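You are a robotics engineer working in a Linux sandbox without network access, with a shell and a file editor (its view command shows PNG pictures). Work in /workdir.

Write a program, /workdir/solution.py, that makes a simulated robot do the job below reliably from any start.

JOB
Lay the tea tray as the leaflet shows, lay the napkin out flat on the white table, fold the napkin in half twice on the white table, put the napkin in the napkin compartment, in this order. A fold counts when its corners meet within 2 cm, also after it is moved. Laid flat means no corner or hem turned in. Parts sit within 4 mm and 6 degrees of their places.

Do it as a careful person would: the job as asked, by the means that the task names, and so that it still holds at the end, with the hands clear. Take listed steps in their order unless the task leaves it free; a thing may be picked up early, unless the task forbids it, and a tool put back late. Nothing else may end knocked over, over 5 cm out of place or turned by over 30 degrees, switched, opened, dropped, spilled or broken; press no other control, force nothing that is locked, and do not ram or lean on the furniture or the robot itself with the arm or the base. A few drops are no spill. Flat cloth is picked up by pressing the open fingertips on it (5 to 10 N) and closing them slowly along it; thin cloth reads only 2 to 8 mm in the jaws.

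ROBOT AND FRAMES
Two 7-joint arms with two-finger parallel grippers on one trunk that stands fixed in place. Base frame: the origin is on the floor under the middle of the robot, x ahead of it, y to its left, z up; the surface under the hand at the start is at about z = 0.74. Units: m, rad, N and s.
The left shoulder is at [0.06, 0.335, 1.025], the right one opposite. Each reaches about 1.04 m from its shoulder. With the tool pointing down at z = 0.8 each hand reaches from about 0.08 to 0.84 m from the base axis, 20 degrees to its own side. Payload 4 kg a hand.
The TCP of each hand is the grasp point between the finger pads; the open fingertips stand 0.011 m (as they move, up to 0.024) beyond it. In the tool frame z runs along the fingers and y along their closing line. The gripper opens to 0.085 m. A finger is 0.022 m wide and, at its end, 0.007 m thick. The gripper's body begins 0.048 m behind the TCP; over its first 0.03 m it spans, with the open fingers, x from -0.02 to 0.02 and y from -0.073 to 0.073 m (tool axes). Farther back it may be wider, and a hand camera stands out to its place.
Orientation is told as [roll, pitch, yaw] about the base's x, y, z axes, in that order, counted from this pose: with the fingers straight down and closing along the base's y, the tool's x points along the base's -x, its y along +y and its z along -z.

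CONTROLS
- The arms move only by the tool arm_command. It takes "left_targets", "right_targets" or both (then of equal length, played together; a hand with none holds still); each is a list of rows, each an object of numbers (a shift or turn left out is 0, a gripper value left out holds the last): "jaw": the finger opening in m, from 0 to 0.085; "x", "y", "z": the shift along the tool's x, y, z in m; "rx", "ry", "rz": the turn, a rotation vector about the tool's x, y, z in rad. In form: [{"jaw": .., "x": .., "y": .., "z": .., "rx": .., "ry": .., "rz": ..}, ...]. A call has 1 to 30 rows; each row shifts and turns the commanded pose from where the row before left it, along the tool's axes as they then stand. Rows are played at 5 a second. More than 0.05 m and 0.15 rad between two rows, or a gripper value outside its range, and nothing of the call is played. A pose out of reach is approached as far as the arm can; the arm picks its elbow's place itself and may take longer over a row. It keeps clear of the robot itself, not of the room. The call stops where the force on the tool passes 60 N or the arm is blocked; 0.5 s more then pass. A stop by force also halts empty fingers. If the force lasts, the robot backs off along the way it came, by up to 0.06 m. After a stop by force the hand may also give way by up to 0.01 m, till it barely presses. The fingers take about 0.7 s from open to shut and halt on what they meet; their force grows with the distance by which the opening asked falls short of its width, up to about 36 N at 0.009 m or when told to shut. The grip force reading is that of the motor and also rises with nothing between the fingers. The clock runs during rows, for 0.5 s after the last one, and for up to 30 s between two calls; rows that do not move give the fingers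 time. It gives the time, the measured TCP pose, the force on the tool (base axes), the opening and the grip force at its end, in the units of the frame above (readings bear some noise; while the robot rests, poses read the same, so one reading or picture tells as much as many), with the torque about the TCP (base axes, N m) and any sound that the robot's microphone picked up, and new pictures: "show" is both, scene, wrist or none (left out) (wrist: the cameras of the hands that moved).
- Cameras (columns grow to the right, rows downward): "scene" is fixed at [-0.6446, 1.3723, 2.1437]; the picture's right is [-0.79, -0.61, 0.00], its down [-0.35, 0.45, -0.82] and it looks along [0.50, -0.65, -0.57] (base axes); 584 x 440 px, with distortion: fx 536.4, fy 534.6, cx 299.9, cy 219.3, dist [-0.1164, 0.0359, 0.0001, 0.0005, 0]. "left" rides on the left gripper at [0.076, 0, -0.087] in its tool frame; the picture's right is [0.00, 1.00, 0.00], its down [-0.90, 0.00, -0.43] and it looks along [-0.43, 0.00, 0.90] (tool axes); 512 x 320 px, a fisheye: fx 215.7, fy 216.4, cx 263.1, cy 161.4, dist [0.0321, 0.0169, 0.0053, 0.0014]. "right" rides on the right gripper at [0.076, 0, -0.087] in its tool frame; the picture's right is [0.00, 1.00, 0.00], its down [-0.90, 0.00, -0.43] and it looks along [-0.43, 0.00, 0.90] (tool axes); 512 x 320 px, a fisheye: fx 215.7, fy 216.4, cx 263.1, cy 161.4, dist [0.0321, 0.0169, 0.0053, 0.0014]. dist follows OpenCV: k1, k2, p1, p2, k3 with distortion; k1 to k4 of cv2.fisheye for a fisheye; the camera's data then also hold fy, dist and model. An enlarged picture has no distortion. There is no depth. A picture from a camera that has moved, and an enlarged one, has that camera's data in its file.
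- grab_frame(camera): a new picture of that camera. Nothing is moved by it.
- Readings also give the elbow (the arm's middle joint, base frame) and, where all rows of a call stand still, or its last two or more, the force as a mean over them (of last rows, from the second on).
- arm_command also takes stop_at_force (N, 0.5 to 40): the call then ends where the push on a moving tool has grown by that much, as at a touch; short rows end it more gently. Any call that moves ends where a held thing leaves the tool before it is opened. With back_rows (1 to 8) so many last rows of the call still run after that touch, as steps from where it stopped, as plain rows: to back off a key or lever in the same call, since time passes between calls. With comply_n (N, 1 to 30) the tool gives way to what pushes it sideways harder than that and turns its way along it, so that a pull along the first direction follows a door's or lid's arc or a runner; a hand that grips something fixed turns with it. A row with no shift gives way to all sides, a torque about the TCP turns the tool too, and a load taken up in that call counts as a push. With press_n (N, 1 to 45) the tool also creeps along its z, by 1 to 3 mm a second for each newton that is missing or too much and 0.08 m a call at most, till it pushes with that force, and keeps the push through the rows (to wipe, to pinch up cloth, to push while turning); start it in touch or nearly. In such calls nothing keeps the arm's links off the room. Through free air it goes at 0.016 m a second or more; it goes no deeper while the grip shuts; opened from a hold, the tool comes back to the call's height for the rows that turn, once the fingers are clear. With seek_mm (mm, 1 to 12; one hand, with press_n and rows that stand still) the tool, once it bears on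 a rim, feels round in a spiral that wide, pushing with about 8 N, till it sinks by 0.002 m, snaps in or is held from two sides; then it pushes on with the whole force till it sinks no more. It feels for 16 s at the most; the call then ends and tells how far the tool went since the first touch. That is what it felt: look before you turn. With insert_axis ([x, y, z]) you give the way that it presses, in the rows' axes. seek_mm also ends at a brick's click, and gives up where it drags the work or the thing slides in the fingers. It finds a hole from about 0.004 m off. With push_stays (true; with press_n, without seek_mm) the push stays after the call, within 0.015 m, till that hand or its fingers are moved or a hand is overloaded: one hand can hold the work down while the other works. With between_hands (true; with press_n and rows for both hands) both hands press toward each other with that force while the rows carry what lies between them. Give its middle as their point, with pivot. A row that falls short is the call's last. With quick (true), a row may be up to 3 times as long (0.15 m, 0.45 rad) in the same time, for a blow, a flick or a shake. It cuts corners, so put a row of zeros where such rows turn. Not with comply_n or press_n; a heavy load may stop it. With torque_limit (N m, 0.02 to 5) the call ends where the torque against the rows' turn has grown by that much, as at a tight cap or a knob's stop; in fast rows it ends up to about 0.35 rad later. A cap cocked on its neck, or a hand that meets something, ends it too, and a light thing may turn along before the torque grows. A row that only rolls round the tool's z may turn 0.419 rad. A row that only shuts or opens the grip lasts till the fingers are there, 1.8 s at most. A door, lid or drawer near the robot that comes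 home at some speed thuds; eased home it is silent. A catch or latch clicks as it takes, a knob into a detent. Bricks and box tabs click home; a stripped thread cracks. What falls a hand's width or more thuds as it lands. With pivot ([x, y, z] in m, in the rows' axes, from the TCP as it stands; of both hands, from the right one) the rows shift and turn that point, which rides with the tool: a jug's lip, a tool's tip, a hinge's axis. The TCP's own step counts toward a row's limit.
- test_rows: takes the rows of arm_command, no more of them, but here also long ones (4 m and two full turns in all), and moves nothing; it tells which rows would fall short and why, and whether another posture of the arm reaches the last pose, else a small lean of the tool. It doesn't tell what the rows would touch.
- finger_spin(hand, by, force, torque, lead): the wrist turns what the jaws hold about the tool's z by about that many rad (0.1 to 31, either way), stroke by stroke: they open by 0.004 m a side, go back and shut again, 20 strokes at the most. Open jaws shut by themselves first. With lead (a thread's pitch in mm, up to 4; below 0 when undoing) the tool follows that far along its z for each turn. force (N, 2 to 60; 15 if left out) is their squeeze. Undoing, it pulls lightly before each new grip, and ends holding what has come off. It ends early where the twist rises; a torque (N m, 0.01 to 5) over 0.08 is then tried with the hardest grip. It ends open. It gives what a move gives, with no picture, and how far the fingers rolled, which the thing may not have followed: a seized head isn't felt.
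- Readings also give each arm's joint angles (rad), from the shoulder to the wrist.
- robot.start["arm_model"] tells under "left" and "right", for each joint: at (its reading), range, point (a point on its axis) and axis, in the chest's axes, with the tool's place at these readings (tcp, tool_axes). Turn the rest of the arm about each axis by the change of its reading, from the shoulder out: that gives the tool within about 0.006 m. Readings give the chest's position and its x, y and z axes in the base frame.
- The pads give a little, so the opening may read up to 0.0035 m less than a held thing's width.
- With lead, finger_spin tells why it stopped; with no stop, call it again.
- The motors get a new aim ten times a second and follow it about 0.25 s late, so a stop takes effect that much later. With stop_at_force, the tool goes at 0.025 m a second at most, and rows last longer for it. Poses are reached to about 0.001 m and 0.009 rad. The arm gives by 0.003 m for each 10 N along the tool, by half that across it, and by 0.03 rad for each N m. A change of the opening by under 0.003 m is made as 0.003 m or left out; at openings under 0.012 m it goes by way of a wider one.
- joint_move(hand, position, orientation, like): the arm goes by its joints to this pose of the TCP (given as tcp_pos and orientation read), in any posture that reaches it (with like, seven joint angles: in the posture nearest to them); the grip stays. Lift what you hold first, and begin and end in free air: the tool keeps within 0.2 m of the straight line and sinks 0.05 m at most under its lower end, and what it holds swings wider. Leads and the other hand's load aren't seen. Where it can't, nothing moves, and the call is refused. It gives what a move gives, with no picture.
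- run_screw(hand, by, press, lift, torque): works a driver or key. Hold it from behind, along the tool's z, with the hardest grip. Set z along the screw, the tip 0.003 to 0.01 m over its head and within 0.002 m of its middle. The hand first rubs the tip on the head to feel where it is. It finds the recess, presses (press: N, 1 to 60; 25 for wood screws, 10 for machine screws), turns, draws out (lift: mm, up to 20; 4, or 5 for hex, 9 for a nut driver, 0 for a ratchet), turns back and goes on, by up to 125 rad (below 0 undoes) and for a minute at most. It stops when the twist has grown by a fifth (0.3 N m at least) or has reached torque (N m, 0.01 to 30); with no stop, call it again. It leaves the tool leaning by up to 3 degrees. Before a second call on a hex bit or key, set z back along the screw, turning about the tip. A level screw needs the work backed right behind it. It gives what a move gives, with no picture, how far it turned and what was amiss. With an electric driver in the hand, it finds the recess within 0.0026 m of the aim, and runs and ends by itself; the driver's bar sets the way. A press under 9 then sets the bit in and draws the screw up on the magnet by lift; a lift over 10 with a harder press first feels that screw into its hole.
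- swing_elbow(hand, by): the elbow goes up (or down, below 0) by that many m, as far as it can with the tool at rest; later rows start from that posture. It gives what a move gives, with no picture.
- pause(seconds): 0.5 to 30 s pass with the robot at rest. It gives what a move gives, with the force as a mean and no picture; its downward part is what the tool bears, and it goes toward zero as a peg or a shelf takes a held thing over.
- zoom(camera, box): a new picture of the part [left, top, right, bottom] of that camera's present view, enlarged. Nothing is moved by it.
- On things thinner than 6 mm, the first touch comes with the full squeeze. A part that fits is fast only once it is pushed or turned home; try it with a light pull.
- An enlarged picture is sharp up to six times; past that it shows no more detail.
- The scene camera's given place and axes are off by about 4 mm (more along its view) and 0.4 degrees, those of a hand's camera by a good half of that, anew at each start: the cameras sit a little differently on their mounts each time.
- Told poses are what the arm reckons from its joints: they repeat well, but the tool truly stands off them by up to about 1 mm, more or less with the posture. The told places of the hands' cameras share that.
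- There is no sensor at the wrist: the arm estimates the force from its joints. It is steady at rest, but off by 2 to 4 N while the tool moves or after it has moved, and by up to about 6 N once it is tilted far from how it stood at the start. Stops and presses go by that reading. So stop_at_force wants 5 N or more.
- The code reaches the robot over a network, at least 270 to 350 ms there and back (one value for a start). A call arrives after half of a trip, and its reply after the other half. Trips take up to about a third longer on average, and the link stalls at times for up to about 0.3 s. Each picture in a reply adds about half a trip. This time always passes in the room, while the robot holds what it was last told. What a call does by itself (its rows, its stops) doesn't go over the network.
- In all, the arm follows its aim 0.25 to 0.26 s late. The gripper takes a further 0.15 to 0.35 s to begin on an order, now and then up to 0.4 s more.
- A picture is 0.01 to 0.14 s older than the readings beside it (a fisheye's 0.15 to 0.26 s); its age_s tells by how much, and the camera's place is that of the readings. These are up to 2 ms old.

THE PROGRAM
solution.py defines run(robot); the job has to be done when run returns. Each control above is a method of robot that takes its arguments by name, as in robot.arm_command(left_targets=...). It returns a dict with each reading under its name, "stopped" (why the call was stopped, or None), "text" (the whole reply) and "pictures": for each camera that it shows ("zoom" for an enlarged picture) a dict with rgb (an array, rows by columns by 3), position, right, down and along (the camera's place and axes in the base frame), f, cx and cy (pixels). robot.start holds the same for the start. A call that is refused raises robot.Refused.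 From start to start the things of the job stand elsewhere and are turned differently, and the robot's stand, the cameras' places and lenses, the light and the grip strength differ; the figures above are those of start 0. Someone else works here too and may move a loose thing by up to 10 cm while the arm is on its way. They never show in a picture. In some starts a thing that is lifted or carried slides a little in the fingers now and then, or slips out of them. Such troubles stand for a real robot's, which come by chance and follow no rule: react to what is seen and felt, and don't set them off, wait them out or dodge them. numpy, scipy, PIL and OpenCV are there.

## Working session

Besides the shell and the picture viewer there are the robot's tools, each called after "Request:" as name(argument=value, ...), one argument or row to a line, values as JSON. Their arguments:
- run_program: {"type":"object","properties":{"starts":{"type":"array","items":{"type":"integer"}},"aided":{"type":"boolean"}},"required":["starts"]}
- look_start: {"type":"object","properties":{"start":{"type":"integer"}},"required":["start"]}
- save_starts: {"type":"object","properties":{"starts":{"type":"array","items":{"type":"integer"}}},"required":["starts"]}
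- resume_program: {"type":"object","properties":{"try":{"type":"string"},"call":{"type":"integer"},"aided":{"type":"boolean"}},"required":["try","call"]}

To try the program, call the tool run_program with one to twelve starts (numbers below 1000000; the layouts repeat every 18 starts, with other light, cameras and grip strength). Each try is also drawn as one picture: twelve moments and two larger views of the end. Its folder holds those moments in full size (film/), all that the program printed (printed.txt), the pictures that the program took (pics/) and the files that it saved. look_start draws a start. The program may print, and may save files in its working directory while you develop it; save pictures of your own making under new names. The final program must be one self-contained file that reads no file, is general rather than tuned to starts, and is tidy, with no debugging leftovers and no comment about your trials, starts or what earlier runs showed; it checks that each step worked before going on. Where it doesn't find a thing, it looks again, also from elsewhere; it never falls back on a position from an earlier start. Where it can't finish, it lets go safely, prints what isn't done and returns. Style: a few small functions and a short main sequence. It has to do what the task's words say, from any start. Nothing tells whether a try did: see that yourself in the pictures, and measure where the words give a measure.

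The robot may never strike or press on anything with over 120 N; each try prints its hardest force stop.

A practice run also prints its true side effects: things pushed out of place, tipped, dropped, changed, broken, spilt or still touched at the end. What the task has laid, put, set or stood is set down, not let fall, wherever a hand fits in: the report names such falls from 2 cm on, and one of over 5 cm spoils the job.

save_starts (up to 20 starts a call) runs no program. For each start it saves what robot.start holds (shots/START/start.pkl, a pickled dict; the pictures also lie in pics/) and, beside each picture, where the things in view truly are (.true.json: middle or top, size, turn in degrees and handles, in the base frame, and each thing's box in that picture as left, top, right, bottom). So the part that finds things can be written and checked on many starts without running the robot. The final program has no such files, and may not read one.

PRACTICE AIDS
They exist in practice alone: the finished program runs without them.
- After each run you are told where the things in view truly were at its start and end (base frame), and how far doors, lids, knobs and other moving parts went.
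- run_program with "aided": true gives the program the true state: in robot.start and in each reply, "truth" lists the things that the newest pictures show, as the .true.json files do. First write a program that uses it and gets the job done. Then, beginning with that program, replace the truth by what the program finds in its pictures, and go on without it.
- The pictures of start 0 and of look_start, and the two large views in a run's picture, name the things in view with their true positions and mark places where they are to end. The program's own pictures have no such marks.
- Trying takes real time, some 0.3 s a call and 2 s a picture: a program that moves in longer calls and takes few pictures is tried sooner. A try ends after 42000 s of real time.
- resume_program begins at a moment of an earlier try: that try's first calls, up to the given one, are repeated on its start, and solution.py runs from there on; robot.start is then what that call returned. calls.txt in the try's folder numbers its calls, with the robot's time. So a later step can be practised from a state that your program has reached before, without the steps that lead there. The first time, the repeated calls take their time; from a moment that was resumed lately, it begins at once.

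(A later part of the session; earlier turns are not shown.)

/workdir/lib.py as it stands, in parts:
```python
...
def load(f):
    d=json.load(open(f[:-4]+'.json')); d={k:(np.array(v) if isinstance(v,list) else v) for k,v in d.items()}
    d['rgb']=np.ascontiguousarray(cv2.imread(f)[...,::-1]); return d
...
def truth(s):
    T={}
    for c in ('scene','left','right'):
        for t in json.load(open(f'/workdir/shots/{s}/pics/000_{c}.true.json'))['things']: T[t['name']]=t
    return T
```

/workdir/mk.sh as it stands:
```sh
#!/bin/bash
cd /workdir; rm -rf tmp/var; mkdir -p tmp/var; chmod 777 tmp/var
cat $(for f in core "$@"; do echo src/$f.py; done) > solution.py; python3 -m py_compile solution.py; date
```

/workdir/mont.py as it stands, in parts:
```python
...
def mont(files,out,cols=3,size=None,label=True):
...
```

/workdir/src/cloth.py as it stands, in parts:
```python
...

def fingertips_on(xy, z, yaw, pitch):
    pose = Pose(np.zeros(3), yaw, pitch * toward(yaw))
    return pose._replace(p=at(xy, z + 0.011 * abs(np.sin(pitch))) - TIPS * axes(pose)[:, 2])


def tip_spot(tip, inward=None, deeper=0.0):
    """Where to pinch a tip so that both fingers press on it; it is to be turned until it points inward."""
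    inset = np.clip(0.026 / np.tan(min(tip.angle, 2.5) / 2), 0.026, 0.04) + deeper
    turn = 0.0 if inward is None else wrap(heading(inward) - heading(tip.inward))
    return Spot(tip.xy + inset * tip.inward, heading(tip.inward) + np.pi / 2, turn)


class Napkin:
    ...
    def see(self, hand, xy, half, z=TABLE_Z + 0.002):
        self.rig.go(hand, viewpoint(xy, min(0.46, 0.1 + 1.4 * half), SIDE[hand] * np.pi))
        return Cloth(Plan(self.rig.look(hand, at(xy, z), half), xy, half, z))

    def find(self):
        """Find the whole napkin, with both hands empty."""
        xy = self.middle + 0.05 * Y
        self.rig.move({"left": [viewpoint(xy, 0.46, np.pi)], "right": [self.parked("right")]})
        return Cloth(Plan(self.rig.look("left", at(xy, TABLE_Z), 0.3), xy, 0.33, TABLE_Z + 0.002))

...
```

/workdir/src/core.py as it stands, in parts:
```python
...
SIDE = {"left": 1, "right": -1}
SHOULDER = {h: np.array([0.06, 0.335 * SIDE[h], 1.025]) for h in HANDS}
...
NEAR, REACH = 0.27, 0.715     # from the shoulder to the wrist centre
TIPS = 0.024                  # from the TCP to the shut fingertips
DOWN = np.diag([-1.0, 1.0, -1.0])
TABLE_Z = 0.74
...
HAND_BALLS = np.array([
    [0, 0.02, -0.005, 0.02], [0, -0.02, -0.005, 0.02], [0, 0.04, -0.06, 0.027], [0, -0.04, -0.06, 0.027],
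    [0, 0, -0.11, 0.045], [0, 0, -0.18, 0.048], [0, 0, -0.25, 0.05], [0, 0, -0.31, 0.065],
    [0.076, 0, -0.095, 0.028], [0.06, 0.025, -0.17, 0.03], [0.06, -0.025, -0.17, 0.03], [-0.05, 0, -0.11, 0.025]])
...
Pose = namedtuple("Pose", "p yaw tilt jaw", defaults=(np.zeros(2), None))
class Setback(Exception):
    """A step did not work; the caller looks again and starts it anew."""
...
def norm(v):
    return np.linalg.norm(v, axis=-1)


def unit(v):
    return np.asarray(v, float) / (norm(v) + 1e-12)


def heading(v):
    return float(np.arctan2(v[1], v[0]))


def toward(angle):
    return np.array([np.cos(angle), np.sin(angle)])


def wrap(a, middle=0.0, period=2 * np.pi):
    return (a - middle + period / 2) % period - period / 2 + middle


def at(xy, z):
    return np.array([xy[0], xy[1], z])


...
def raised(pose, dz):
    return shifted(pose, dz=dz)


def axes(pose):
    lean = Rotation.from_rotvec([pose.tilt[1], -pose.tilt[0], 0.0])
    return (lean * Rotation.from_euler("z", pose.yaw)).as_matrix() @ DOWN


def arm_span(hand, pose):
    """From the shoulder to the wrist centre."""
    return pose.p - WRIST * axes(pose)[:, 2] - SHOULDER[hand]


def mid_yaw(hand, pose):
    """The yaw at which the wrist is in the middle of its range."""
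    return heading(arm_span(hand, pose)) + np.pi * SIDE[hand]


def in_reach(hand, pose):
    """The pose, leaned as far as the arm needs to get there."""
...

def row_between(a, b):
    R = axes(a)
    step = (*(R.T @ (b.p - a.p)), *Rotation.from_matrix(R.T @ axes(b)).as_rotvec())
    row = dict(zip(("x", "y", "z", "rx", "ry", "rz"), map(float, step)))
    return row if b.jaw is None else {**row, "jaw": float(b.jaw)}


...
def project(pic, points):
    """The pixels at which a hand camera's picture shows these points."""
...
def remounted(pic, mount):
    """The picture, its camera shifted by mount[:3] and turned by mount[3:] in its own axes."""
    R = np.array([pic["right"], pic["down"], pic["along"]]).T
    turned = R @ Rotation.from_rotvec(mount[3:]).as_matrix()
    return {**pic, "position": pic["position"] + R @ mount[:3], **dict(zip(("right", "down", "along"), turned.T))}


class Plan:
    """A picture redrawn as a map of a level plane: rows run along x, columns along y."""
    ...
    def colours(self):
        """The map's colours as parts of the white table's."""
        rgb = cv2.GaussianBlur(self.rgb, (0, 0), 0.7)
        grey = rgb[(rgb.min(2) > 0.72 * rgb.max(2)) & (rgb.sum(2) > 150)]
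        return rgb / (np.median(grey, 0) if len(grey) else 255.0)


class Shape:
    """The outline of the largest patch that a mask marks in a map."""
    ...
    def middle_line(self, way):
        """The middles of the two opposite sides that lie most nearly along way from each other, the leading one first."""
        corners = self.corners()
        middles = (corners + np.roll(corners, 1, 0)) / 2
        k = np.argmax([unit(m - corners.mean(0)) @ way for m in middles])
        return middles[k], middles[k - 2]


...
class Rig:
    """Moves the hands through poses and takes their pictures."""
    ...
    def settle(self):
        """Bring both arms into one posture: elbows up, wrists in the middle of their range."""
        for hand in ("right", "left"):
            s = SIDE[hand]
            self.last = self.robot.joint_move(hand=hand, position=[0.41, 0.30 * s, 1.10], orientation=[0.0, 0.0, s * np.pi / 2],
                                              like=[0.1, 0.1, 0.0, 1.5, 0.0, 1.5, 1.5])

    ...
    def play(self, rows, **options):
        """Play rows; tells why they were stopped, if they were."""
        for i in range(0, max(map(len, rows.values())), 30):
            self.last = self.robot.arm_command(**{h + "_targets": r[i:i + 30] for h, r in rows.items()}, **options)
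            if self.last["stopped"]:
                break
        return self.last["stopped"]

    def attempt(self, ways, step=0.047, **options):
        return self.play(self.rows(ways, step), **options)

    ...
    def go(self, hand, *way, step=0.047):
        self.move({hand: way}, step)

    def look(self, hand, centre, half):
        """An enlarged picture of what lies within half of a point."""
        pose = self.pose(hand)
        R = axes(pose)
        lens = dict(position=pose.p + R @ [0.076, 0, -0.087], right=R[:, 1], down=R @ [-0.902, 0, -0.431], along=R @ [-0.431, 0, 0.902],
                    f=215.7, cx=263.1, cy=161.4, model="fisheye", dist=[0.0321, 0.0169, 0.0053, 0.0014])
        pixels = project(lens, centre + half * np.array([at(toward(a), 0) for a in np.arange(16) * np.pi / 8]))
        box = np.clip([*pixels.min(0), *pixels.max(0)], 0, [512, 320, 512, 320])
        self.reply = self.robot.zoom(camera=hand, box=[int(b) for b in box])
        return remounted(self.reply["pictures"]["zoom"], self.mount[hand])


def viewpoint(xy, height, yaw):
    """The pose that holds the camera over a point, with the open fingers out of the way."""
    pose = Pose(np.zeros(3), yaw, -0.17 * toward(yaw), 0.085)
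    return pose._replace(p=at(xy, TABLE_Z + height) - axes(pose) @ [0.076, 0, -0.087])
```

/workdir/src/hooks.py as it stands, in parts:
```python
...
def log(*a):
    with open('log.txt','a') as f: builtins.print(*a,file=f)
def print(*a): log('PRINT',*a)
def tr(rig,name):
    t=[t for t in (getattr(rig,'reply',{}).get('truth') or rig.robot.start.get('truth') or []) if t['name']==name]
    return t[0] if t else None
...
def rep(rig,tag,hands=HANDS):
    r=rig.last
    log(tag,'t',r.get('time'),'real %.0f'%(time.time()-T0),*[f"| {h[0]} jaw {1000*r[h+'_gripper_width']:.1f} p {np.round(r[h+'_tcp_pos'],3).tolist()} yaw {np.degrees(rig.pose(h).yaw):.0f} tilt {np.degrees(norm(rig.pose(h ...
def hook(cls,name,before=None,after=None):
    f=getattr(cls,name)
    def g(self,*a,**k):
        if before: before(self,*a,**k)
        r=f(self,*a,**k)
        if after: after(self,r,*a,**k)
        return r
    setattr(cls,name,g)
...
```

View /workdir/tmp/a.png

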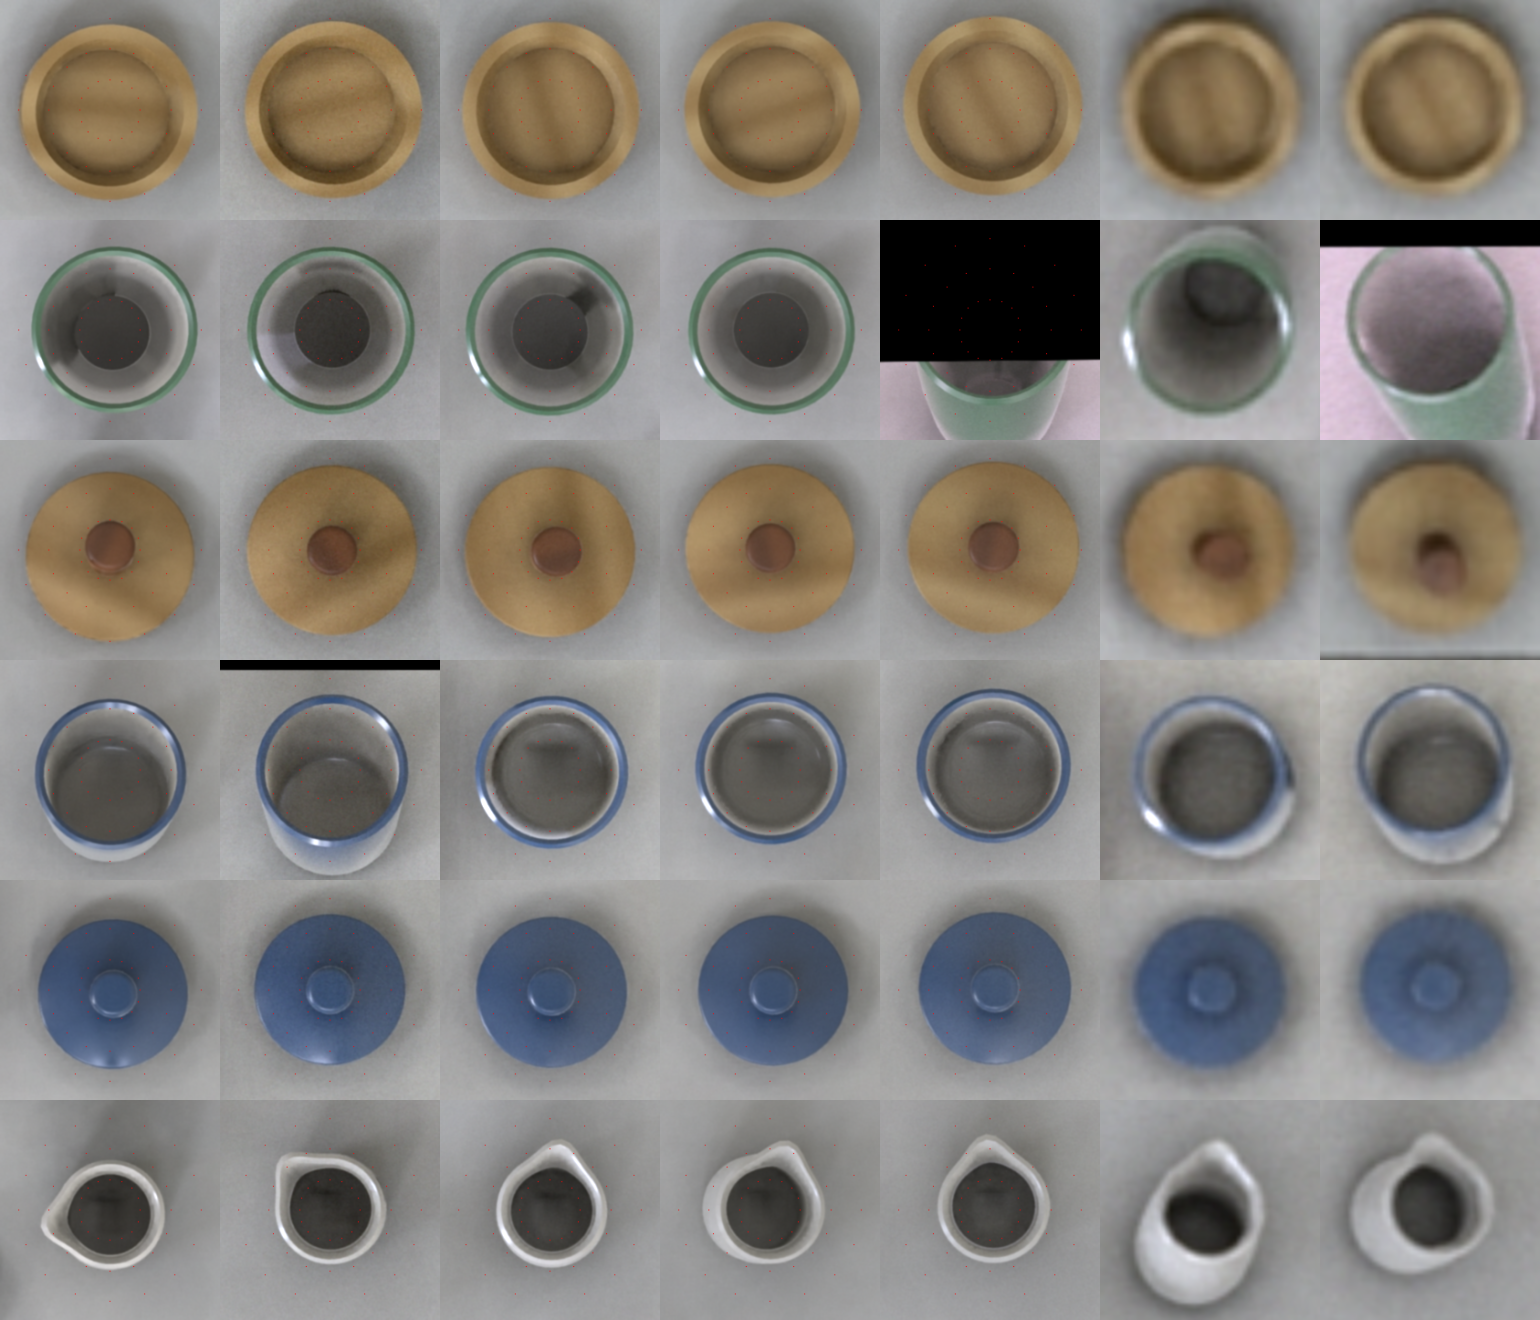

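```bash
cd /workdir; python3 - <<'E'
s=open('src/core.py').read()
a=s.index('\n\ndef viewpoint')
s=s[:a]+'''
    def calibrate(self, hand, centre, half, shape):
        """Work out how the camera sits on the hand from three views of a thing with four corners."""
        pictures, seen = [], []
        for quarters, height in ((3, 0.34), (2, 0.42), (1, 0.34)):
            self.go(hand, viewpoint(hand, centre, height, SIDE[hand] * quarters * np.pi / 2))
            self.mount[hand] = np.zeros(6)
            pictures.append(self.look(hand, centre, half))
            corners = shape(Plan(pictures[-1], centre, half, centre[2])).corners()
            seen.append(corners[np.argsort([wrap(heading(c - centre[:2])) for c in corners])])

        def pixels(pic, corners):
            return project(pic, np.c_[corners.reshape(4, 2), np.full(4, centre[2])]).ravel()

        def errors(v):
            return np.concatenate([150 * v[:6]] + [pixels(remounted(p, v[:6]), v[6:]) - pixels(p, c) for p, c in zip(pictures, seen)])

        self.mount[hand] = least_squares(errors, np.r_[np.zeros(6), seen[1].ravel()], loss="soft_l1").x[:6]


def viewpoint(hand, xy, height, yaw=None):
    """The pose that holds the camera over a point, with the open fingers as far out of the way as the arm's reach allows."""
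    out = unit(xy[:2] - SHOULDER[hand][:2])
    yaw = heading(out) + np.pi * SIDE[hand] if yaw is None else yaw
    for lean in np.arange(0, 1.0, 0.02):
        pose = Pose(np.zeros(3), yaw, lean * out - 0.17 * toward(yaw), 0.085)
        pose = pose._replace(p=at(xy, TABLE_Z + height) - axes(pose) @ CAMERA)
        if norm(arm_span(hand, pose)) < REACH:
            break
    return pose
'''
s=s.replace("R @ [0.076, 0, -0.087]","R @ CAMERA").replace("DOWN = np.diag","CAMERA = np.array([0.076, 0, -0.087])\nDOWN = np.diag")
s=s.replace('''def row_between(a, b):''','''def fingertips_on(xy, z, yaw, pitch, jaw=0.0):
    """The pose that has the lowest edge of the fingertips at a height, the fingers pitched about their closing line."""
    pose = Pose(np.zeros(3), yaw, pitch * toward(yaw))
    return pose._replace(p=at(xy, z + 0.011 * abs(np.sin(pitch))) - (TIPS - 1.5 * jaw ** 2) * axes(pose)[:, 2])


def row_between(a, b):''')
open('src/core.py','w').write(s)
c=open('src/cloth.py').read()
a=c.index('def fingertips_on'); b=c.index('def tip_spot')
c=c[:a]+c[b:]
c=c.replace('viewpoint(xy, min','viewpoint(hand, xy, min').replace('viewpoint(xy, 0.46','viewpoint("left", xy, 0.46')
open('src/cloth.py','w').write(c)
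E
cat > src/tray.py <<'E'


# ---------------------------------------------------------------- seeing the tray and its parts

FLOOR_Z, RIM_Z = TABLE_Z + 0.006, TABLE_Z + 0.016
TRAY = np.array([0.335, 0.24])

# place: from the tray's middle, as the leaflet shows it; on: the part beneath; seat: how high the foot then stands over the tray's floor.
# grip: the width that is gripped, and the fingertips' height over the foot.
# rings: edges (height, radius, how far a spout stands out). bands: looks (colour, height, radii, weight).
Part = namedtuple("Part", "name radius height place on seat grip rings bands")
PARTS = [
    Part("coaster", 0.029, 0.016, (0.1036, -0.072), None, 0.0, (0.058, 0.003), [(0.015, 0.0288, 0)],
         [("wood", 0.016, 0.013, 0.027, 1), ("wood", 0.016, 0.032, 0.036, -1), ("red", 0.016, 0, 0.016, -4)]),
    Part("teacup", 0.0275, 0.066, (0.1036, -0.072), "coaster", 0.006, (0.054, 0.036), [(0.0655, 0.0271, 0), (0.0655, 0.0246, 0)],
         [("green", 0.066, 0.0245, 0.0272, 1.2), ("green", 0.066, 0, 0.022, -2)]),
    Part("teacup cover", 0.028, 0.027, (0.1036, -0.072), "teacup", 0.066, (0.015, 0.017), [(0.009, 0.0279, 0), (0.0265, 0.0075, 0)],
         [("wood", 0.011, 0.016, 0.026, 0.5), ("wood", 0.011, 0.032, 0.036, -0.5), ("red", 0.027, 0, 0.006, 0.5), ("red", 0.011, 0.016, 0.026, -1)]),
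    Part("sugar pot", 0.025, 0.042, (0.1036, 0.004), None, 0.0, (0.05, 0.014), [(0.0415, 0.0249, 0), (0.0415, 0.0223, 0)],
         [("blue", 0.042, 0.022, 0.025, 1.2), ("blue", 0.042, 0, 0.02, -2)]),
    Part("sugar pot lid", 0.025, 0.027, (0.1036, 0.004), "sugar pot", 0.036, (0.015, 0.017), [(0.009, 0.0248, 0), (0.0265, 0.0075, 0)],
         [("blue", 0.011, 0, 0.023, 1), ("blue", 0.011, 0.029, 0.033, -1)]),
    Part("creamer", 0.022, 0.052, (0.1036, 0.074), None, 0.0, (0.04, 0.01), [(0.051, 0.0178, 0.0065), (0.043, 0.0137, 0)],
         [("light", 0.052, 0.0145, 0.0175, 1.3), ("light", 0.04, 0, 0.01, -1.3), ("odd", 0.052, 0, 0.03, -3)]),
]

# Where a part stands: its middle, the height of its foot and the heading of its spout.
Stand = namedtuple("Stand", "xy z spout", defaults=(TABLE_Z, 0.0))


def tints(plan):
    """How much each spot of a map looks like each of the parts' colours."""
    r, g, b = plan.colours().transpose(2, 0, 1)
    warm, reddish = b < 0.75 * r, g - b < 0.52 * (r - b)
    green, blue = g > 1.05 * np.maximum(r, b) + 0.01, b > 1.12 * r + 0.02
    return dict(wood=warm & ~reddish, red=warm & reddish, green=green, blue=blue & ~green,
                light=np.minimum(np.minimum(r, b), 1.15), odd=green | blue | (warm & ~reddish) | (g < 0.12))


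def tray_shape(plan):
    return Shape(plan, tints(plan)["red"], "tea tray")


def spot_part(pic, part, centre, half, z):
    """Where near centre a picture looks most like a part whose foot is at z, and how much (1 at best)."""
    plans = {height: Plan(pic, centre, half + 0.036, z + height) for height in {band[1] for band in part.bands}}
    radii = 0.001 * np.hypot(*np.mgrid[-36:37, -36:37])
    likeness = 0
    for colour, height, inner, outer, weight in part.bands:
        band = (radii >= inner) & (radii <= outer)
        likeness = likeness + weight * cv2.filter2D(tints(plans[height])[colour].astype(np.float32), -1, band / band.sum())[36:-36, 36:-36]
    best = np.unravel_index(np.argmax(likeness), likeness.shape)
    return float(likeness[best]), plans[height].xy[36:-36, 36:-36][best]


def fit_rings(pic, part, stand):
    """The stand near this one at which the part's edges show the most contrast."""
    image = cv2.GaussianBlur(pic["rgb"].astype(np.float32), (0, 0), 1.0)
    angles = np.arange(-np.pi, np.pi, np.pi / 45)

    def contrast(tries):
        total = 0
        for height, radius, spout in part.rings:
            sides = []
            for off in (-0.0007, 0.0007):
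                reach = radius + spout * np.exp(-(angles / 0.38) ** 2) + off
                ring = tries[:, None, :2] + reach[:, None] * np.moveaxis(toward(angles + tries[:, 2:]), 0, -1)
                pixels = project(pic, np.dstack([ring, np.full(ring.shape[:2], stand.z + height)]))
                sides.append(cv2.remap(image, pixels.astype(np.float32), None, cv2.INTER_LINEAR))
            total = total + np.sqrt(norm(sides[0] - sides[1])).mean(1) * np.sqrt(radius)
        return total

    best = np.array([*stand.xy, stand.spout])
    spouted = any(ring[2] for ring in part.rings)
    for shift, turn in ((0.007, 0), (0.0007, np.pi), (0.001, 0.12), (0.0003, 0.03)):
        shifts = np.linspace(-shift, shift, 21 if turn == 0 else 5)
        turns = np.linspace(-turn, turn, 91 if turn > 1 else 13) if spouted and turn else [0.0]
        tries = best + np.stack(np.meshgrid(shifts, shifts, turns), -1).reshape(-1, 3)
        best = tries[np.argmax(contrast(tries))]
    return Stand(best[:2], stand.z, best[2])
E
cat > tmp/det.py <<'E'
import pickle,cv2,numpy as np,sys,time
sys.path.insert(0,'/workdir'); import lib,mont
globals().update(lib.src('core','tray'))
M=pickle.load(open('tmp/mounts.pkl','rb'))
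for s in range(9):
    out,T=pickle.load(open(f'runs/034_start{s}/data.pkl','rb')); t=np.array(T['tea tray']['centre'][:2])
    a=[];b=[];t0=time.time()
    for P in PARTS:
        p=np.array(T[P.name]['centre'][:2])
        sc,xy=spot_part(remounted(out['parts'],M[s]),P,t+[0.06,-0.25],0.29,TABLE_Z)
        a.append('%.2f %3.0f'%(sc,1000*norm(xy-p)))
        pic=remounted(out[P.name],M[s])
        sc,xy=spot_part(pic,P,p,0.03,TABLE_Z); st=fit_rings(pic,P,Stand(xy))
        b.append('%.2f %4.1f %4.1f'%(sc,*(1000*(st.xy-p))))
    print(s,' |'.join(a),'  t %.1f'%(time.time()-t0)); print('   ',' |'.join(b),'spout %.1f'%np.degrees(wrap(st.spout-np.radians(T['creamer']['yaw']+180))))
E
python3 tmp/det.py
```

```text
0 0.78   3 |0.87   1 |1.00   1 |1.15   1 |1.00   2 |1.00   0   t 2.3
    1.00 -0.4  0.0 |1.11  0.3 -0.7 |1.00  0.0  0.3 |1.19  0.1 -0.2 |1.00 -0.2 -0.3 |0.88  0.0  0.4 spout -10.3
1 1.00   2 |1.08   1 |1.00   4 |1.17   3 |1.00   4 |0.94   1   t 2.3
    1.00 -0.8  0.0 |1.16  0.9 -1.8 |1.00 -1.8  0.0 |1.07 -1.5 -0.2 |1.00 -1.2 -1.1 |0.90 -1.7  0.0 spout -5.4
2 1.00   2 |1.08   1 |1.00   1 |1.16   2 |1.00   3 |0.95   3   t 2.1
    1.00 -0.8 -0.8 |1.08  0.3 -1.7 |1.00  0.4 -0.6 |0.53 -0.8 -1.3 |1.00  0.7 -0.3 |0.82 -0.4 -1.8 spout -16.3
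3 1.00   4 |1.05   0 |1.00   1 |1.13   0 |1.00   1 |1.06   1   t 1.8
    1.00  0.0 -1.3 |1.13  0.0 -0.5 |1.00 -0.1 -0.6 |1.06 -0.4 -0.5 |1.00  0.2 -0.2 |0.90  0.1 -0.0 spout -0.1
4 1.00   3 |0.92   0 |1.00   1 |1.17   1 |1.00   3 |1.03   1   t 2.3
    1.00 -0.1 -0.3 |1.11 -0.2 -0.1 |1.00 -0.6 -0.3 |1.11 -0.6 -0.7 |1.00 -0.6 -0.7 |0.87  0.0 -0.2 spout -128.6
5 0.97   2 |1.17   0 |0.98   1 |0.99   1 |1.00   2 |0.75   1   t 2.3
    1.00 -0.4  0.0 |1.20  0.2  0.0 |1.00 -0.3  0.4 |1.15  0.1  0.0 |1.00 -0.1  0.0 |0.72  0.0  0.0 spout -0.0
6 1.00   3 |1.04   2 |1.00   2 |1.13   1 |1.00   2 |0.96   1   t 2.1
    1.00  0.3 -0.7 |1.13 -0.3 -0.5 |1.00  0.6  0.0 |1.09  0.6 -0.3 |1.00  0.1 -1.2 |0.86  0.2  0.1 spout 68.1
7 1.00   1 |1.12   0 |1.00   2 |1.14   1 |1.00   1 |0.87   1   t 2.3
    1.00  0.6 -0.1 |1.14  0.2  0.0 |1.00  1.0 -0.3 |1.08  0.0  0.3 |1.00  1.2  0.0 |0.90  0.4 -0.2 spout 0.6
8 1.00   2 |1.02   4 |0.99   2 |1.06   3 |1.00   3 |0.88   2   t 2.3
    1.00  1.5 -1.0 |0.43  2.0 -0.5 |1.00  1.0 -1.2 |1.04  2.2 -1.4 |1.00  0.6 -1.8 |0.74  1.7 -1.5 spout 0.9
```

```bash
cd /workdir; cat > tmp/sp.py <<'E'
import pickle,cv2,numpy as np,sys,time
sys.path.insert(0,'/workdir'); import lib,mont
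globals().update(lib.src('core','tray'))
M=pickle.load(open('tmp/mounts.pkl','rb')); P=PARTS[-1]; ims=[]
for s in range(9):
    out,T=pickle.load(open(f'runs/034_start{s}/data.pkl','rb')); p=np.array(T[P.name]['centre'][:2])
    pic=remounted(out[P.name],M[s]); sc,xy=spot_part(pic,P,p,0.03,TABLE_Z); st=fit_rings(pic,P,Stand(xy))
    A,R=np.meshgrid(np.radians(T[P.name]['yaw']+180+np.arange(-90,91,0.5)),np.arange(0.030,0.010,-0.00015))
    pts=np.dstack([st.xy[0]+R*np.cos(A),st.xy[1]+R*np.sin(A),0*R+0.792])
    im=cv2.remap(pic['rgb'],project(pic,pts).astype(np.float32),None,cv2.INTER_LINEAR).astype(float).mean(2)
    im=np.clip((im/np.median(im[:10])-0.6)*320,0,255).astype(np.uint8); im[:8,180]=255
    ims.append(np.dstack([im]*3))
mont.mont(ims,'tmp/a.png',3)
E
python3 tmp/sp.py
```

```text
(no output)
```

View /workdir/tmp/a.png

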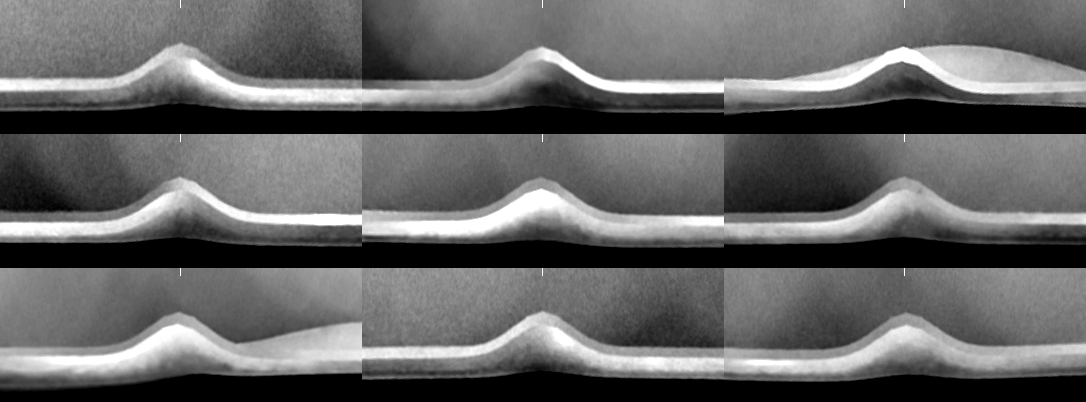

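```bash
cd /workdir; sed -i 's/\[(0.051, 0.0178, 0.0065), (0.043, 0.0137, 0)\]/[(0.052, 0.018, 0.0054), (0.052, 0.0163, 0.0054), (0.045, 0.0139, 0.001)]/; s/angles \/ 0.38/angles \/ 0.335/; s/(-0.0007, 0.0007)/(-0.0006, 0.0006)/; s/np.pi \/ 45)/np.pi \/ 90)/' src/tray.py; python3 tmp/det.py | grep spout
```

```text
    1.00 -0.2  0.0 |1.11  0.2 -0.4 |1.00  0.0  0.3 |1.19  0.1 -0.1 |1.00 -0.2 -0.3 |0.88  0.2  0.1 spout -0.3
    1.00 -0.8 -0.1 |1.16  0.2 -1.5 |1.00 -1.8  0.0 |1.07 -1.5 -0.2 |1.00 -1.2 -1.1 |0.90 -1.3 -0.1 spout 0.6
    1.00 -0.8 -0.8 |1.08  0.3 -1.7 |1.00  0.4 -0.6 |0.53 -0.5 -1.3 |1.00  0.7 -0.3 |0.82 -0.4 -1.9 spout -1.7
    1.00  0.2 -1.3 |1.13  0.0 -0.5 |1.00 -0.1 -0.6 |1.06  0.0 -0.7 |1.00  0.2 -0.2 |0.90  0.3 -0.2 spout 0.4
    1.00 -0.1 -0.3 |1.11 -0.4 -0.1 |1.00 -0.6 -0.1 |1.11 -0.8 -0.7 |1.00 -0.6 -0.7 |0.87 -0.1 -0.7 spout -0.6
    1.00 -0.2  0.0 |1.20  0.2  0.0 |1.00 -0.3  0.4 |1.15  0.0  0.0 |1.00 -0.1  0.0 |0.72  0.3  0.1 spout -0.6
    1.00  0.3 -0.7 |1.13 -0.3 -0.5 |1.00  0.5  0.0 |1.09  0.5 -0.3 |1.00 -0.0 -1.2 |0.86  0.3 -0.0 spout -1.0
    1.00  0.6 -0.1 |1.14  0.2  0.0 |1.00  1.0 -0.3 |1.08  0.0  0.4 |1.00  1.2  0.0 |0.90  0.4 -0.5 spout 0.0
    1.00  1.6 -1.0 |0.43  2.0 -0.7 |1.00  1.1 -1.3 |1.04  1.6 -1.4 |1.00  0.6 -1.8 |0.74  1.0 -1.3 spout -3.1
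```

```bash
cd /workdir; cat >> src/tray.py <<'E'


# ---------------------------------------------------------------- laying the tray

PITCHES, YAWS = np.radians(np.arange(-32, 33, 4)), np.radians(np.arange(-400, 41, 10))
SPOUT = np.pi / 2             # the heading of the creamer's spout on the tray, as the leaflet shows it


def grip_on(part, stand, yaw, pitch):
    width, height = part.grip
    return fingertips_on(stand.xy, stand.z + height, yaw, pitch, width)._replace(jaw=width + 0.016)


def gripper_balls(pose):
    """Balls (x, y, z, radius) that stand for the whole hand with its fingers."""
    half, tip = pose.jaw / 2, TIPS - 1.5 * pose.jaw ** 2
    finger = np.array([[x, half + 0.004, tip - 0.004, 0.005] for x in (-0.007, 0.007)] + [[x, half + 0.006, tip - 0.02, 0.007] for x in (-0.006, 0.006)]
                      + [[0, half + 0.012, tip - 0.04, 0.015], [0, half / 2 + 0.032, -0.05, 0.022]])
    balls = np.vstack([finger, finger * [1, -1, 1, 1], HAND_BALLS[4:]])
    return np.c_[pose.p + balls[:, :3] @ axes(pose).T, balls[:, 3]]


def clearance(balls, blocks):
    """The least gap between balls and blocks (x, y, half length, half width, rounding, top)."""
    aside = norm(np.maximum(abs(balls[:, None, :2] - blocks[:, :2]) - blocks[:, 2:4], 0)) - blocks[:, 4]
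    above = balls[:, None, 2] - blocks[:, 5]
    return (np.where(above > 0, np.hypot(np.maximum(aside, 0), above), aside) - balls[:, 3:]).min()


class Tray:
    """Finds the tray and lays it with the right hand."""

    def __init__(self, rig):
        self.rig, self.stands, self.laid = rig, {}, []
        self.xy, self.yaw = self.search(), 0.0
        rig.calibrate("right", at(self.xy, RIM_Z), 0.22, tray_shape)
        self.measure()

    def look(self, xy, height, half, over=None):
        self.rig.go("right", viewpoint("right", xy if over is None else over, height, -np.pi if half > 0.2 else None))
        return self.rig.look("right", at(xy, RIM_Z), half)

    def search(self):
        for xy in np.array([[0.52, -0.16], [0.55, 0.05], [0.5, -0.3]]):
            try:
                shape = tray_shape(Plan(self.look(xy, 0.46, 0.33), xy, 0.33, RIM_Z))
                if abs(shape.area / TRAY.prod() - 1) < 0.2:
                    return shape.centre
            except Setback as setback:
                print("Looking for the tray:", setback)
        raise Setback("the tea tray was not found")

    def measure(self):
        """Look at the tray; once things stand on it, only a clear shift is believed."""
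        pic = self.look(self.xy, 0.45, 0.26, self.xy + [0.04, -0.02])
        far, near = tray_shape(Plan(pic, self.xy, 0.29, RIM_Z)).middle_line(X)
        if not self.laid or norm((far + near) / 2 - self.xy) > 0.005:
            self.xy, self.yaw = (far + near) / 2, heading(far - near)
        return pic

    def level_at(self, xy):
        return FLOOR_Z if all(abs(xy - self.xy) < TRAY / 2) else TABLE_Z

    def survey(self, wanted):
        """Find the parts that are still to be laid, from more and more places till the wanted one is seen."""
        found = {part.name: (0.6, None) for part in PARTS if part.name not in self.laid}
        for count, offset in enumerate([None, (0.06, -0.24), (0.2, -0.25), (-0.08, -0.28), (0.0, 0.2)]):
            centre = self.xy + (offset or 0)
            pic = self.look(centre, 0.46, 0.33) if offset else self.measure()
            for part in PARTS:
                if part.name in found:
                    found[part.name] = max(found[part.name], spot_part(pic, part, centre, 0.29, TABLE_Z), key=lambda f: f[0])
            if offset and min(score for score, _ in found.values()) > 0.7:
                break
        self.stands.update({name: Stand(xy, self.level_at(xy)) for name, (_, xy) in found.items() if xy is not None})
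        if found[wanted.name][1] is None:
            raise Setback(f"the {wanted.name} was not found")

    def recognise(self, pic, part, stand):
        score, xy = spot_part(pic, part, stand.xy, 0.03, stand.z)
        if score < 0.55:
            raise Setback(f"the {part.name} is not where it was")
        return fit_rings(pic, part, stand._replace(xy=xy))

    def locate(self, part):
        """Measure a part from right above it."""
        stand = self.stands[part.name]
        over = np.maximum(stand.xy, self.xy + [-1, -0.38])
        self.stands[part.name] = self.recognise(self.look(stand.xy, 0.29, 0.08, over), part, stand)
        return self.stands[part.name]

    def goal(self, part):
        c, s = toward(self.yaw)
        xy = self.stands[part.on].xy if part.on else self.xy + np.array([[c, -s], [s, c]]) @ part.place
        return Stand(xy, FLOOR_Z + part.seat, self.yaw + SPOUT)

    def blocks(self, moving):
        """What is in the way of a part: the other parts, the tray's rims, and the wall at the table's end."""
        others = [(*self.stands[p.name].xy, 0, 0, p.radius, self.stands[p.name].z + p.height) for p in PARTS if p is not moving and p.name in self.stands]
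        rims = [(*(self.xy + x * X), 0, TRAY[1] / 2, 0.004, RIM_Z + 0.002) for x in (-0.1635, 0.043, 0.1635)]
        rims += [(*(self.xy + y * Y), TRAY[0] / 2, 0, 0.004, RIM_Z + 0.002) for y in (-0.116, 0.116)]
        return np.array(others + rims + [(*(self.xy - 0.99 * Y), 1, 0, 0.5, 3)])

    def choose_grip(self, part, stand, goal):
        """The poses in which to take a part and to set it down: clear of all else, and as upright as reach allows."""
        blocks, spouted = self.blocks(part), part.rings[0][2] > 0
        turn = wrap(goal.spout - stand.spout) if spouted else 0.0

        def cost(where, yaw, pitch):
            pose = grip_on(part, where, yaw, pitch)
            if abs(yaw - mid_yaw("right", pose)) > 2.7 or not NEAR < norm(arm_span("right", pose)) < REACH - 0.003:
                return np.inf
            on_spout = spouted and abs(np.sin(yaw - where.spout)) > 0.7
            return 2 * on_spout + 100 * max(0, 0.012 - clearance(gripper_balls(pose), blocks)) + abs(pitch) / 2

        takes = np.array([[cost(stand, yaw, pitch) for yaw in YAWS] for pitch in PITCHES])
        puts = np.array([[cost(goal, yaw + turn, pitch) for yaw in YAWS] for pitch in PITCHES])
        apart = YAWS - YAWS[:, None]
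        total = takes[:, :, None] + puts[:, None] + 0.03 * abs(apart + turn) + np.where(spouted & (abs(wrap(apart)) > 0.01), np.inf, 0)
        if not np.isfinite(total.min()):
            raise Setback(f"the {part.name} is out of reach")
        k, i, j = np.unravel_index(np.argmin(total), total.shape)
        return grip_on(part, stand, YAWS[i], PITCHES[k]), grip_on(part, goal, YAWS[j] + turn, PITCHES[k])

    def route(self, part, stand, goal, take, put):
        """Poses that carry a part low over the table and round the tall things, and turn it over the empty compartment."""
        pitch = take.tilt @ toward(take.yaw)
        lane = at((self.xy[0] - 0.02, goal.xy[1]), put.yaw)
        knots = [at(stand.xy, take.yaw), at(np.minimum(stand.xy, [self.xy[0] + 0.12, 1]), take.yaw), at(lane, take.yaw), lane, at(goal.xy, put.yaw)]
        if norm(goal.xy - stand.xy) < 0.02 and abs(put.yaw - take.yaw) < 0.5:
            knots = [knots[0], knots[-1]]
        stops = np.vstack([np.linspace(a, b, 2 + int(norm((b - a) / [0.022, 0.022, 0.14])))[1:] for a, b in zip(knots[:1] + knots, knots)])
        blocks, feet = self.blocks(part), []
        for *xy, yaw in stops:
            ring = np.array([[*(xy + part.radius * toward(a)), TABLE_Z, 0] for a in np.arange(12) * np.pi / 6])
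            balls = np.vstack([ring, gripper_balls(grip_on(part, Stand(xy), yaw, pitch)._replace(jaw=part.grip[0]))])
            feet.append(next((up for up in np.arange(0.028, 0.15, 0.004) if clearance(balls + [0, 0, up, 0], blocks) > 0.008), 0.15))
        feet[-1] = max(feet[-1], goal.z - TABLE_Z + 0.016)
        steps = np.arange(len(feet))
        feet = np.max(feet - 0.025 * np.maximum(abs(steps - steps[:, None]) - 1, 0), axis=1)
        return [grip_on(part, Stand(stop[:2], TABLE_Z + up), stop[2], pitch)._replace(jaw=None) for stop, up in zip(stops, feet)]

    def holds(self, part):
        return abs(self.rig.width("right") - part.grip[0] + 0.001) < 0.006

    def take(self, part, stand, grip):
        rig = self.rig
        hover = raised(grip, part.height - part.grip[1] + 0.02)._replace(jaw=2 * part.radius + 0.016)
        rig.go("right", raised(hover, max(0, TABLE_Z + 0.15 - hover.p[2])), hover)
        if norm(self.recognise(rig.look("right", at(stand.xy, stand.z + part.height), 0.05), part, stand).xy - stand.xy) > 0.004:
            raise Setback(f"the {part.name} has been moved")
        if rig.attempt({"right": [grip]}, step=0.01, stop_at_force=12):
            raise Setback(f"the fingers met something on the way to the {part.name}")
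        rig.play({"right": [{"jaw": part.grip[0] + 0.004}, {"jaw": 0.0}, {"jaw": 0.0}]})
        if not self.holds(part):
            raise Setback(f"the {part.name} is not in the fingers")

    def set_down(self, part, grip):
        """Lower a part till it bears on something, and let it go."""
        rig = self.rig
        rig.go("right", raised(grip, 0.014)._replace(jaw=None), step=0.02)
        rig.attempt({"right": [raised(grip, -0.008)._replace(jaw=None)]}, step=0.0015, stop_at_force=6)
        self.withdraw(grip.jaw)

    def withdraw(self, jaw):
        rig = self.rig
        rig.play({"right": [{"jaw": jaw}, {"jaw": jaw}]})
        rig.attempt({"right": [raised(rig.pose("right"), max(0.05, TABLE_Z + 0.16 - rig.pose("right").p[2]))]})

    def bring(self, part, stand, goal):
        take, put = self.choose_grip(part, stand, goal)
        route = self.route(part, stand, goal, take, put)
        carrying = False
        try:
            self.take(part, stand, take)
            carrying = True
            self.rig.go("right", *route, step=0.025)
            self.set_down(part, put)
        except Setback:
            if carrying and self.holds(part):
                self.rig.attempt({"right": [raised(self.rig.pose("right"), 0.05), raised(take, 0.12)._replace(jaw=None)]})
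                self.set_down(part, take)
            else:
                self.withdraw(take.jaw)
            raise
        self.stands[part.name] = goal

    def misplaced(self, part, leeway):
        stand, goal = self.locate(part), self.goal(part)
        askew = abs(wrap(stand.spout - goal.spout)) if part.rings[0][2] else 0.0
        return max(norm(stand.xy - goal.xy) / 0.004, askew / np.radians(6)) > leeway

    def lay(self, part):
        """Bring a part to its place, and again till it is seen to sit there."""
        lost, brought = True, 0
        for _ in range(9):
            try:
                if lost:
                    self.survey(part)
                if not self.misplaced(part, 0.4 + 0.1 * brought):
                    self.laid.append(part.name)
                    return
                self.bring(part, self.stands[part.name], self.goal(part))
                lost, brought = False, brought + 1
            except Setback as setback:
                print(f"Laying the {part.name}:", setback)
                lost = True
        raise Setback(f"the {part.name} could not be laid")
E
cat > src/t1.py <<'E'
def _tr(name):
    t=tr(RIG[0],name); return t
def _mis(s,r,part,leeway):
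    t=tr(RIG[0],part.name); st=s.stands[part.name]; g=s.goal(part)
    T=np.array(RIG[0].robot.start and TRUE_TRAY[0])
    log('SEE',part.name,'seen-goal',np.round(1000*(st.xy-g.xy),1).tolist(),'true-place',t and np.round(1000*(np.array(t['centre'][:2])-T-part.place)).tolist(),t and (t['foot_top_z'],t['tilt'],t['yaw']),'spout %.1f'%np.degrees(st.spout),r)
TRUE_TRAY=[np.zeros(2)]
hook(Tray,'misplaced',after=_mis)
hook(Tray,'holds',after=lambda s,r,part: rep(s.rig,'  holds',['right']))
hook(Tray,'withdraw',before=lambda s,jaw: rep(s.rig,'  let go',['right']))
hook(Tray,'set_down',before=lambda s,part,grip: log('  put z %.4f'%grip.p[2]))
hook(Tray,'route',after=lambda s,r,part,stand,goal,take,put: log('  route',len(r),'max up %.3f'%(max(p.p[2] for p in r)-take.p[2]),'clear %.3f %.3f'%(clearance(gripper_balls(take),s.blocks(part)),clearance(gripper_balls(put),s.blocks(part)))))
def run(robot):
    rig=Rig(robot)
    t=tr(rig,'white table')
    if t: TRUE_TRAY[0]=np.array(t['top'][:2])-[0.14,0.2]
    rig.settle()
    rig.go('left',Pose(np.array([0.42,0.5,1.05]),np.pi,jaw=0.085))
    try:
        tray=Tray(rig)
        log('TRAY',np.round(1000*(tray.xy-TRUE_TRAY[0]),1),np.degrees(tray.yaw),np.round(1000*rig.mount['right'],1))
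        for part in PARTS: tray.lay(part)
    except Setback as e: log('SETBACK',e)
    rep(rig,'end')
E
cat > tmp/plan.py <<'E'
import sys,numpy as np,time
sys.path.insert(0,'/workdir'); import lib
globals().update(lib.src('core','tray'))
for s in range(18):
    T=lib.truth(s); tr=Tray.__new__(Tray); tr.xy=np.array(T['white table']['top'][:2])-[.14,.2]; tr.yaw=0; tr.laid=[]
    if any(P.name not in T for P in PARTS): print(s,'missing',[P.name for P in PARTS if P.name not in T])
    tr.stands={P.name:Stand(np.array(T[P.name]['centre'][:2]),TABLE_Z,np.radians(T[P.name]['yaw']+180)) for P in PARTS if P.name in T}
    o=[];t0=time.time()
    for P in PARTS:
        if P.name not in T: break
        st,g=tr.stands[P.name],tr.goal(P); a,b=tr.choose_grip(P,st,g); r=tr.route(P,st,g,a,b); bl=tr.blocks(P)
        reach=max(norm(in_reach('right',p).tilt-p.tilt) for p in r)
        o.append('%2.0f/%2.0f p%2.0f u%3.0f%s'%(1000*clearance(gripper_balls(a),bl),1000*clearance(gripper_balls(b),bl),np.degrees(norm(a.tilt)),1000*(np.median([p.p[2] for p in r])-a.p[2]),' R%.0f'%np.degrees(reach) if reach>0.02 else ''))
        tr.stands[P.name]=g
    print(s,' | '.join(o),'%.0fs'%(time.time()-t0))
E
python3 tmp/plan.py
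```

```text
0 30/10 p 4 u 28 | 69/30 p 0 u 28 | 42/11 p 0 u 28 | 18/17 p 0 u 32 | 48/11 p 0 u 28 | 102/15 p 0 u 28 1s
1 14/10 p 4 u 28 | 27/30 p 0 u 28 | 52/11 p 4 u 28 | 120/13 p 4 u 28 | 19/11 p 0 u 28 | 112/16 p 0 u 28 1s
2 31/10 p 0 u 28 | 68/30 p 0 u 28 | 63/11 p 0 u 28 | 52/16 p20 u 28 | 22/11 p 0 u 28 | 95/13 p 0 u 28 1s
3 20/10 p 0 u 36 | 50/30 p 0 u 28 | 78/11 p 0 u 36 | 71/14 p12 u 28 | 41/11 p 0 u 28 | 72/15 p 0 u 28 1s
4 45/10 p 0 u 28 | 48/30 p 0 u 28 | 21/11 p 0 u 28 | 16/17 p 0 u 37 | 37/11 p 0 u 28 | 121/12 p 0 u 28 1s
5 36/10 p 0 u 28 | 31/30 p 0 u 28 | 21/11 p 0 u 28 | 18/17 p 0 u 28 | 65/11 p 0 u 28 | 67/16 p 0 u 28 1s
6 30/10 p 0 u 28 | 62/30 p 0 u 28 | 37/11 p 0 u 28 | 35/17 p 0 u 28 | 60/11 p 0 u 28 | 26/14 p 0 u 28 1s
7 49/10 p 0 u 28 | 115/25 p 8 u 28 | 81/11 p 0 u 28 | 17/17 p 0 u 28 | 30/11 p 0 u 28 | 17/16 p 0 u 28 1s
8 37/10 p 0 u 28 | 67/31 p16 u 28 | 104/11 p 0 u 28 | 51/17 p 0 u 29 | 36/11 p 0 u 28 | 87/19 p 0 u 28 2s
9 49/10 p 0 u 28 | 35/30 p 0 u 28 | 15/11 p 0 u 28 | 103/17 p 0 u 28 | 12/11 p 4 u 28 | 73/ 8 p24 u 28 1s
10 40/10 p 0 u 28 | 30/30 p 0 u 28 | 30/11 p 0 u 28 | 13/17 p 0 u 33 | 60/11 p 0 u 28 | 99/14 p 0 u 28 2s
11 37/10 p 0 u 28 | 20/30 p 0 u 28 | 60/11 p 0 u 28 | 62/17 p 0 u 28 | 47/11 p 0 u 42 | 53/19 p 0 u 28 1s
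12 27/10 p 0 u 28 | 54/30 p 0 u 28 | 59/11 p 0 u 60 | 50/17 p 0 u 28 | 71/11 p 0 u 28 | 29/13 p 0 u 28 1s
13 16/10 p 0 u 28 | 33/30 p 0 u 28 | 42/11 p 0 u 28 | 88/18 p 8 u 28 | 15/11 p 0 u 31 | 89/13 p 0 u 28 1s
14 33/10 p 0 u 28 | 66/30 p 0 u 28 | 66/11 p 0 u 28 | 37/17 p 0 u 28 | 13/11 p 4 u 28 | 16/14 p 0 u 28 1s
15 24/10 p 0 u 28 | 32/30 p 0 u 28 | 48/11 p 0 u 60 | 48/17 p 0 u 32 | 96/11 p 0 u 28 | 37/16 p 0 u 28 1s
16 20/10 p 0 u 28 | 22/30 p 0 u 28 | 45/11 p 0 u 28 | 40/17 p 0 u 28 | 61/11 p 0 u 28 | 120/17 p 4 u 28 1s
17 26/10 p 0 u 28 | 65/30 p 0 u 28 | 15/11 p 0 u 28 | 29/17 p 0 u 28 | 62/11 p 0 u 28 | 52/15 p 0 u 28 1s
```

```bash
cd /workdir; ./mk.sh tray hooks t1
```

```text
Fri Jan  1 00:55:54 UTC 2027
```

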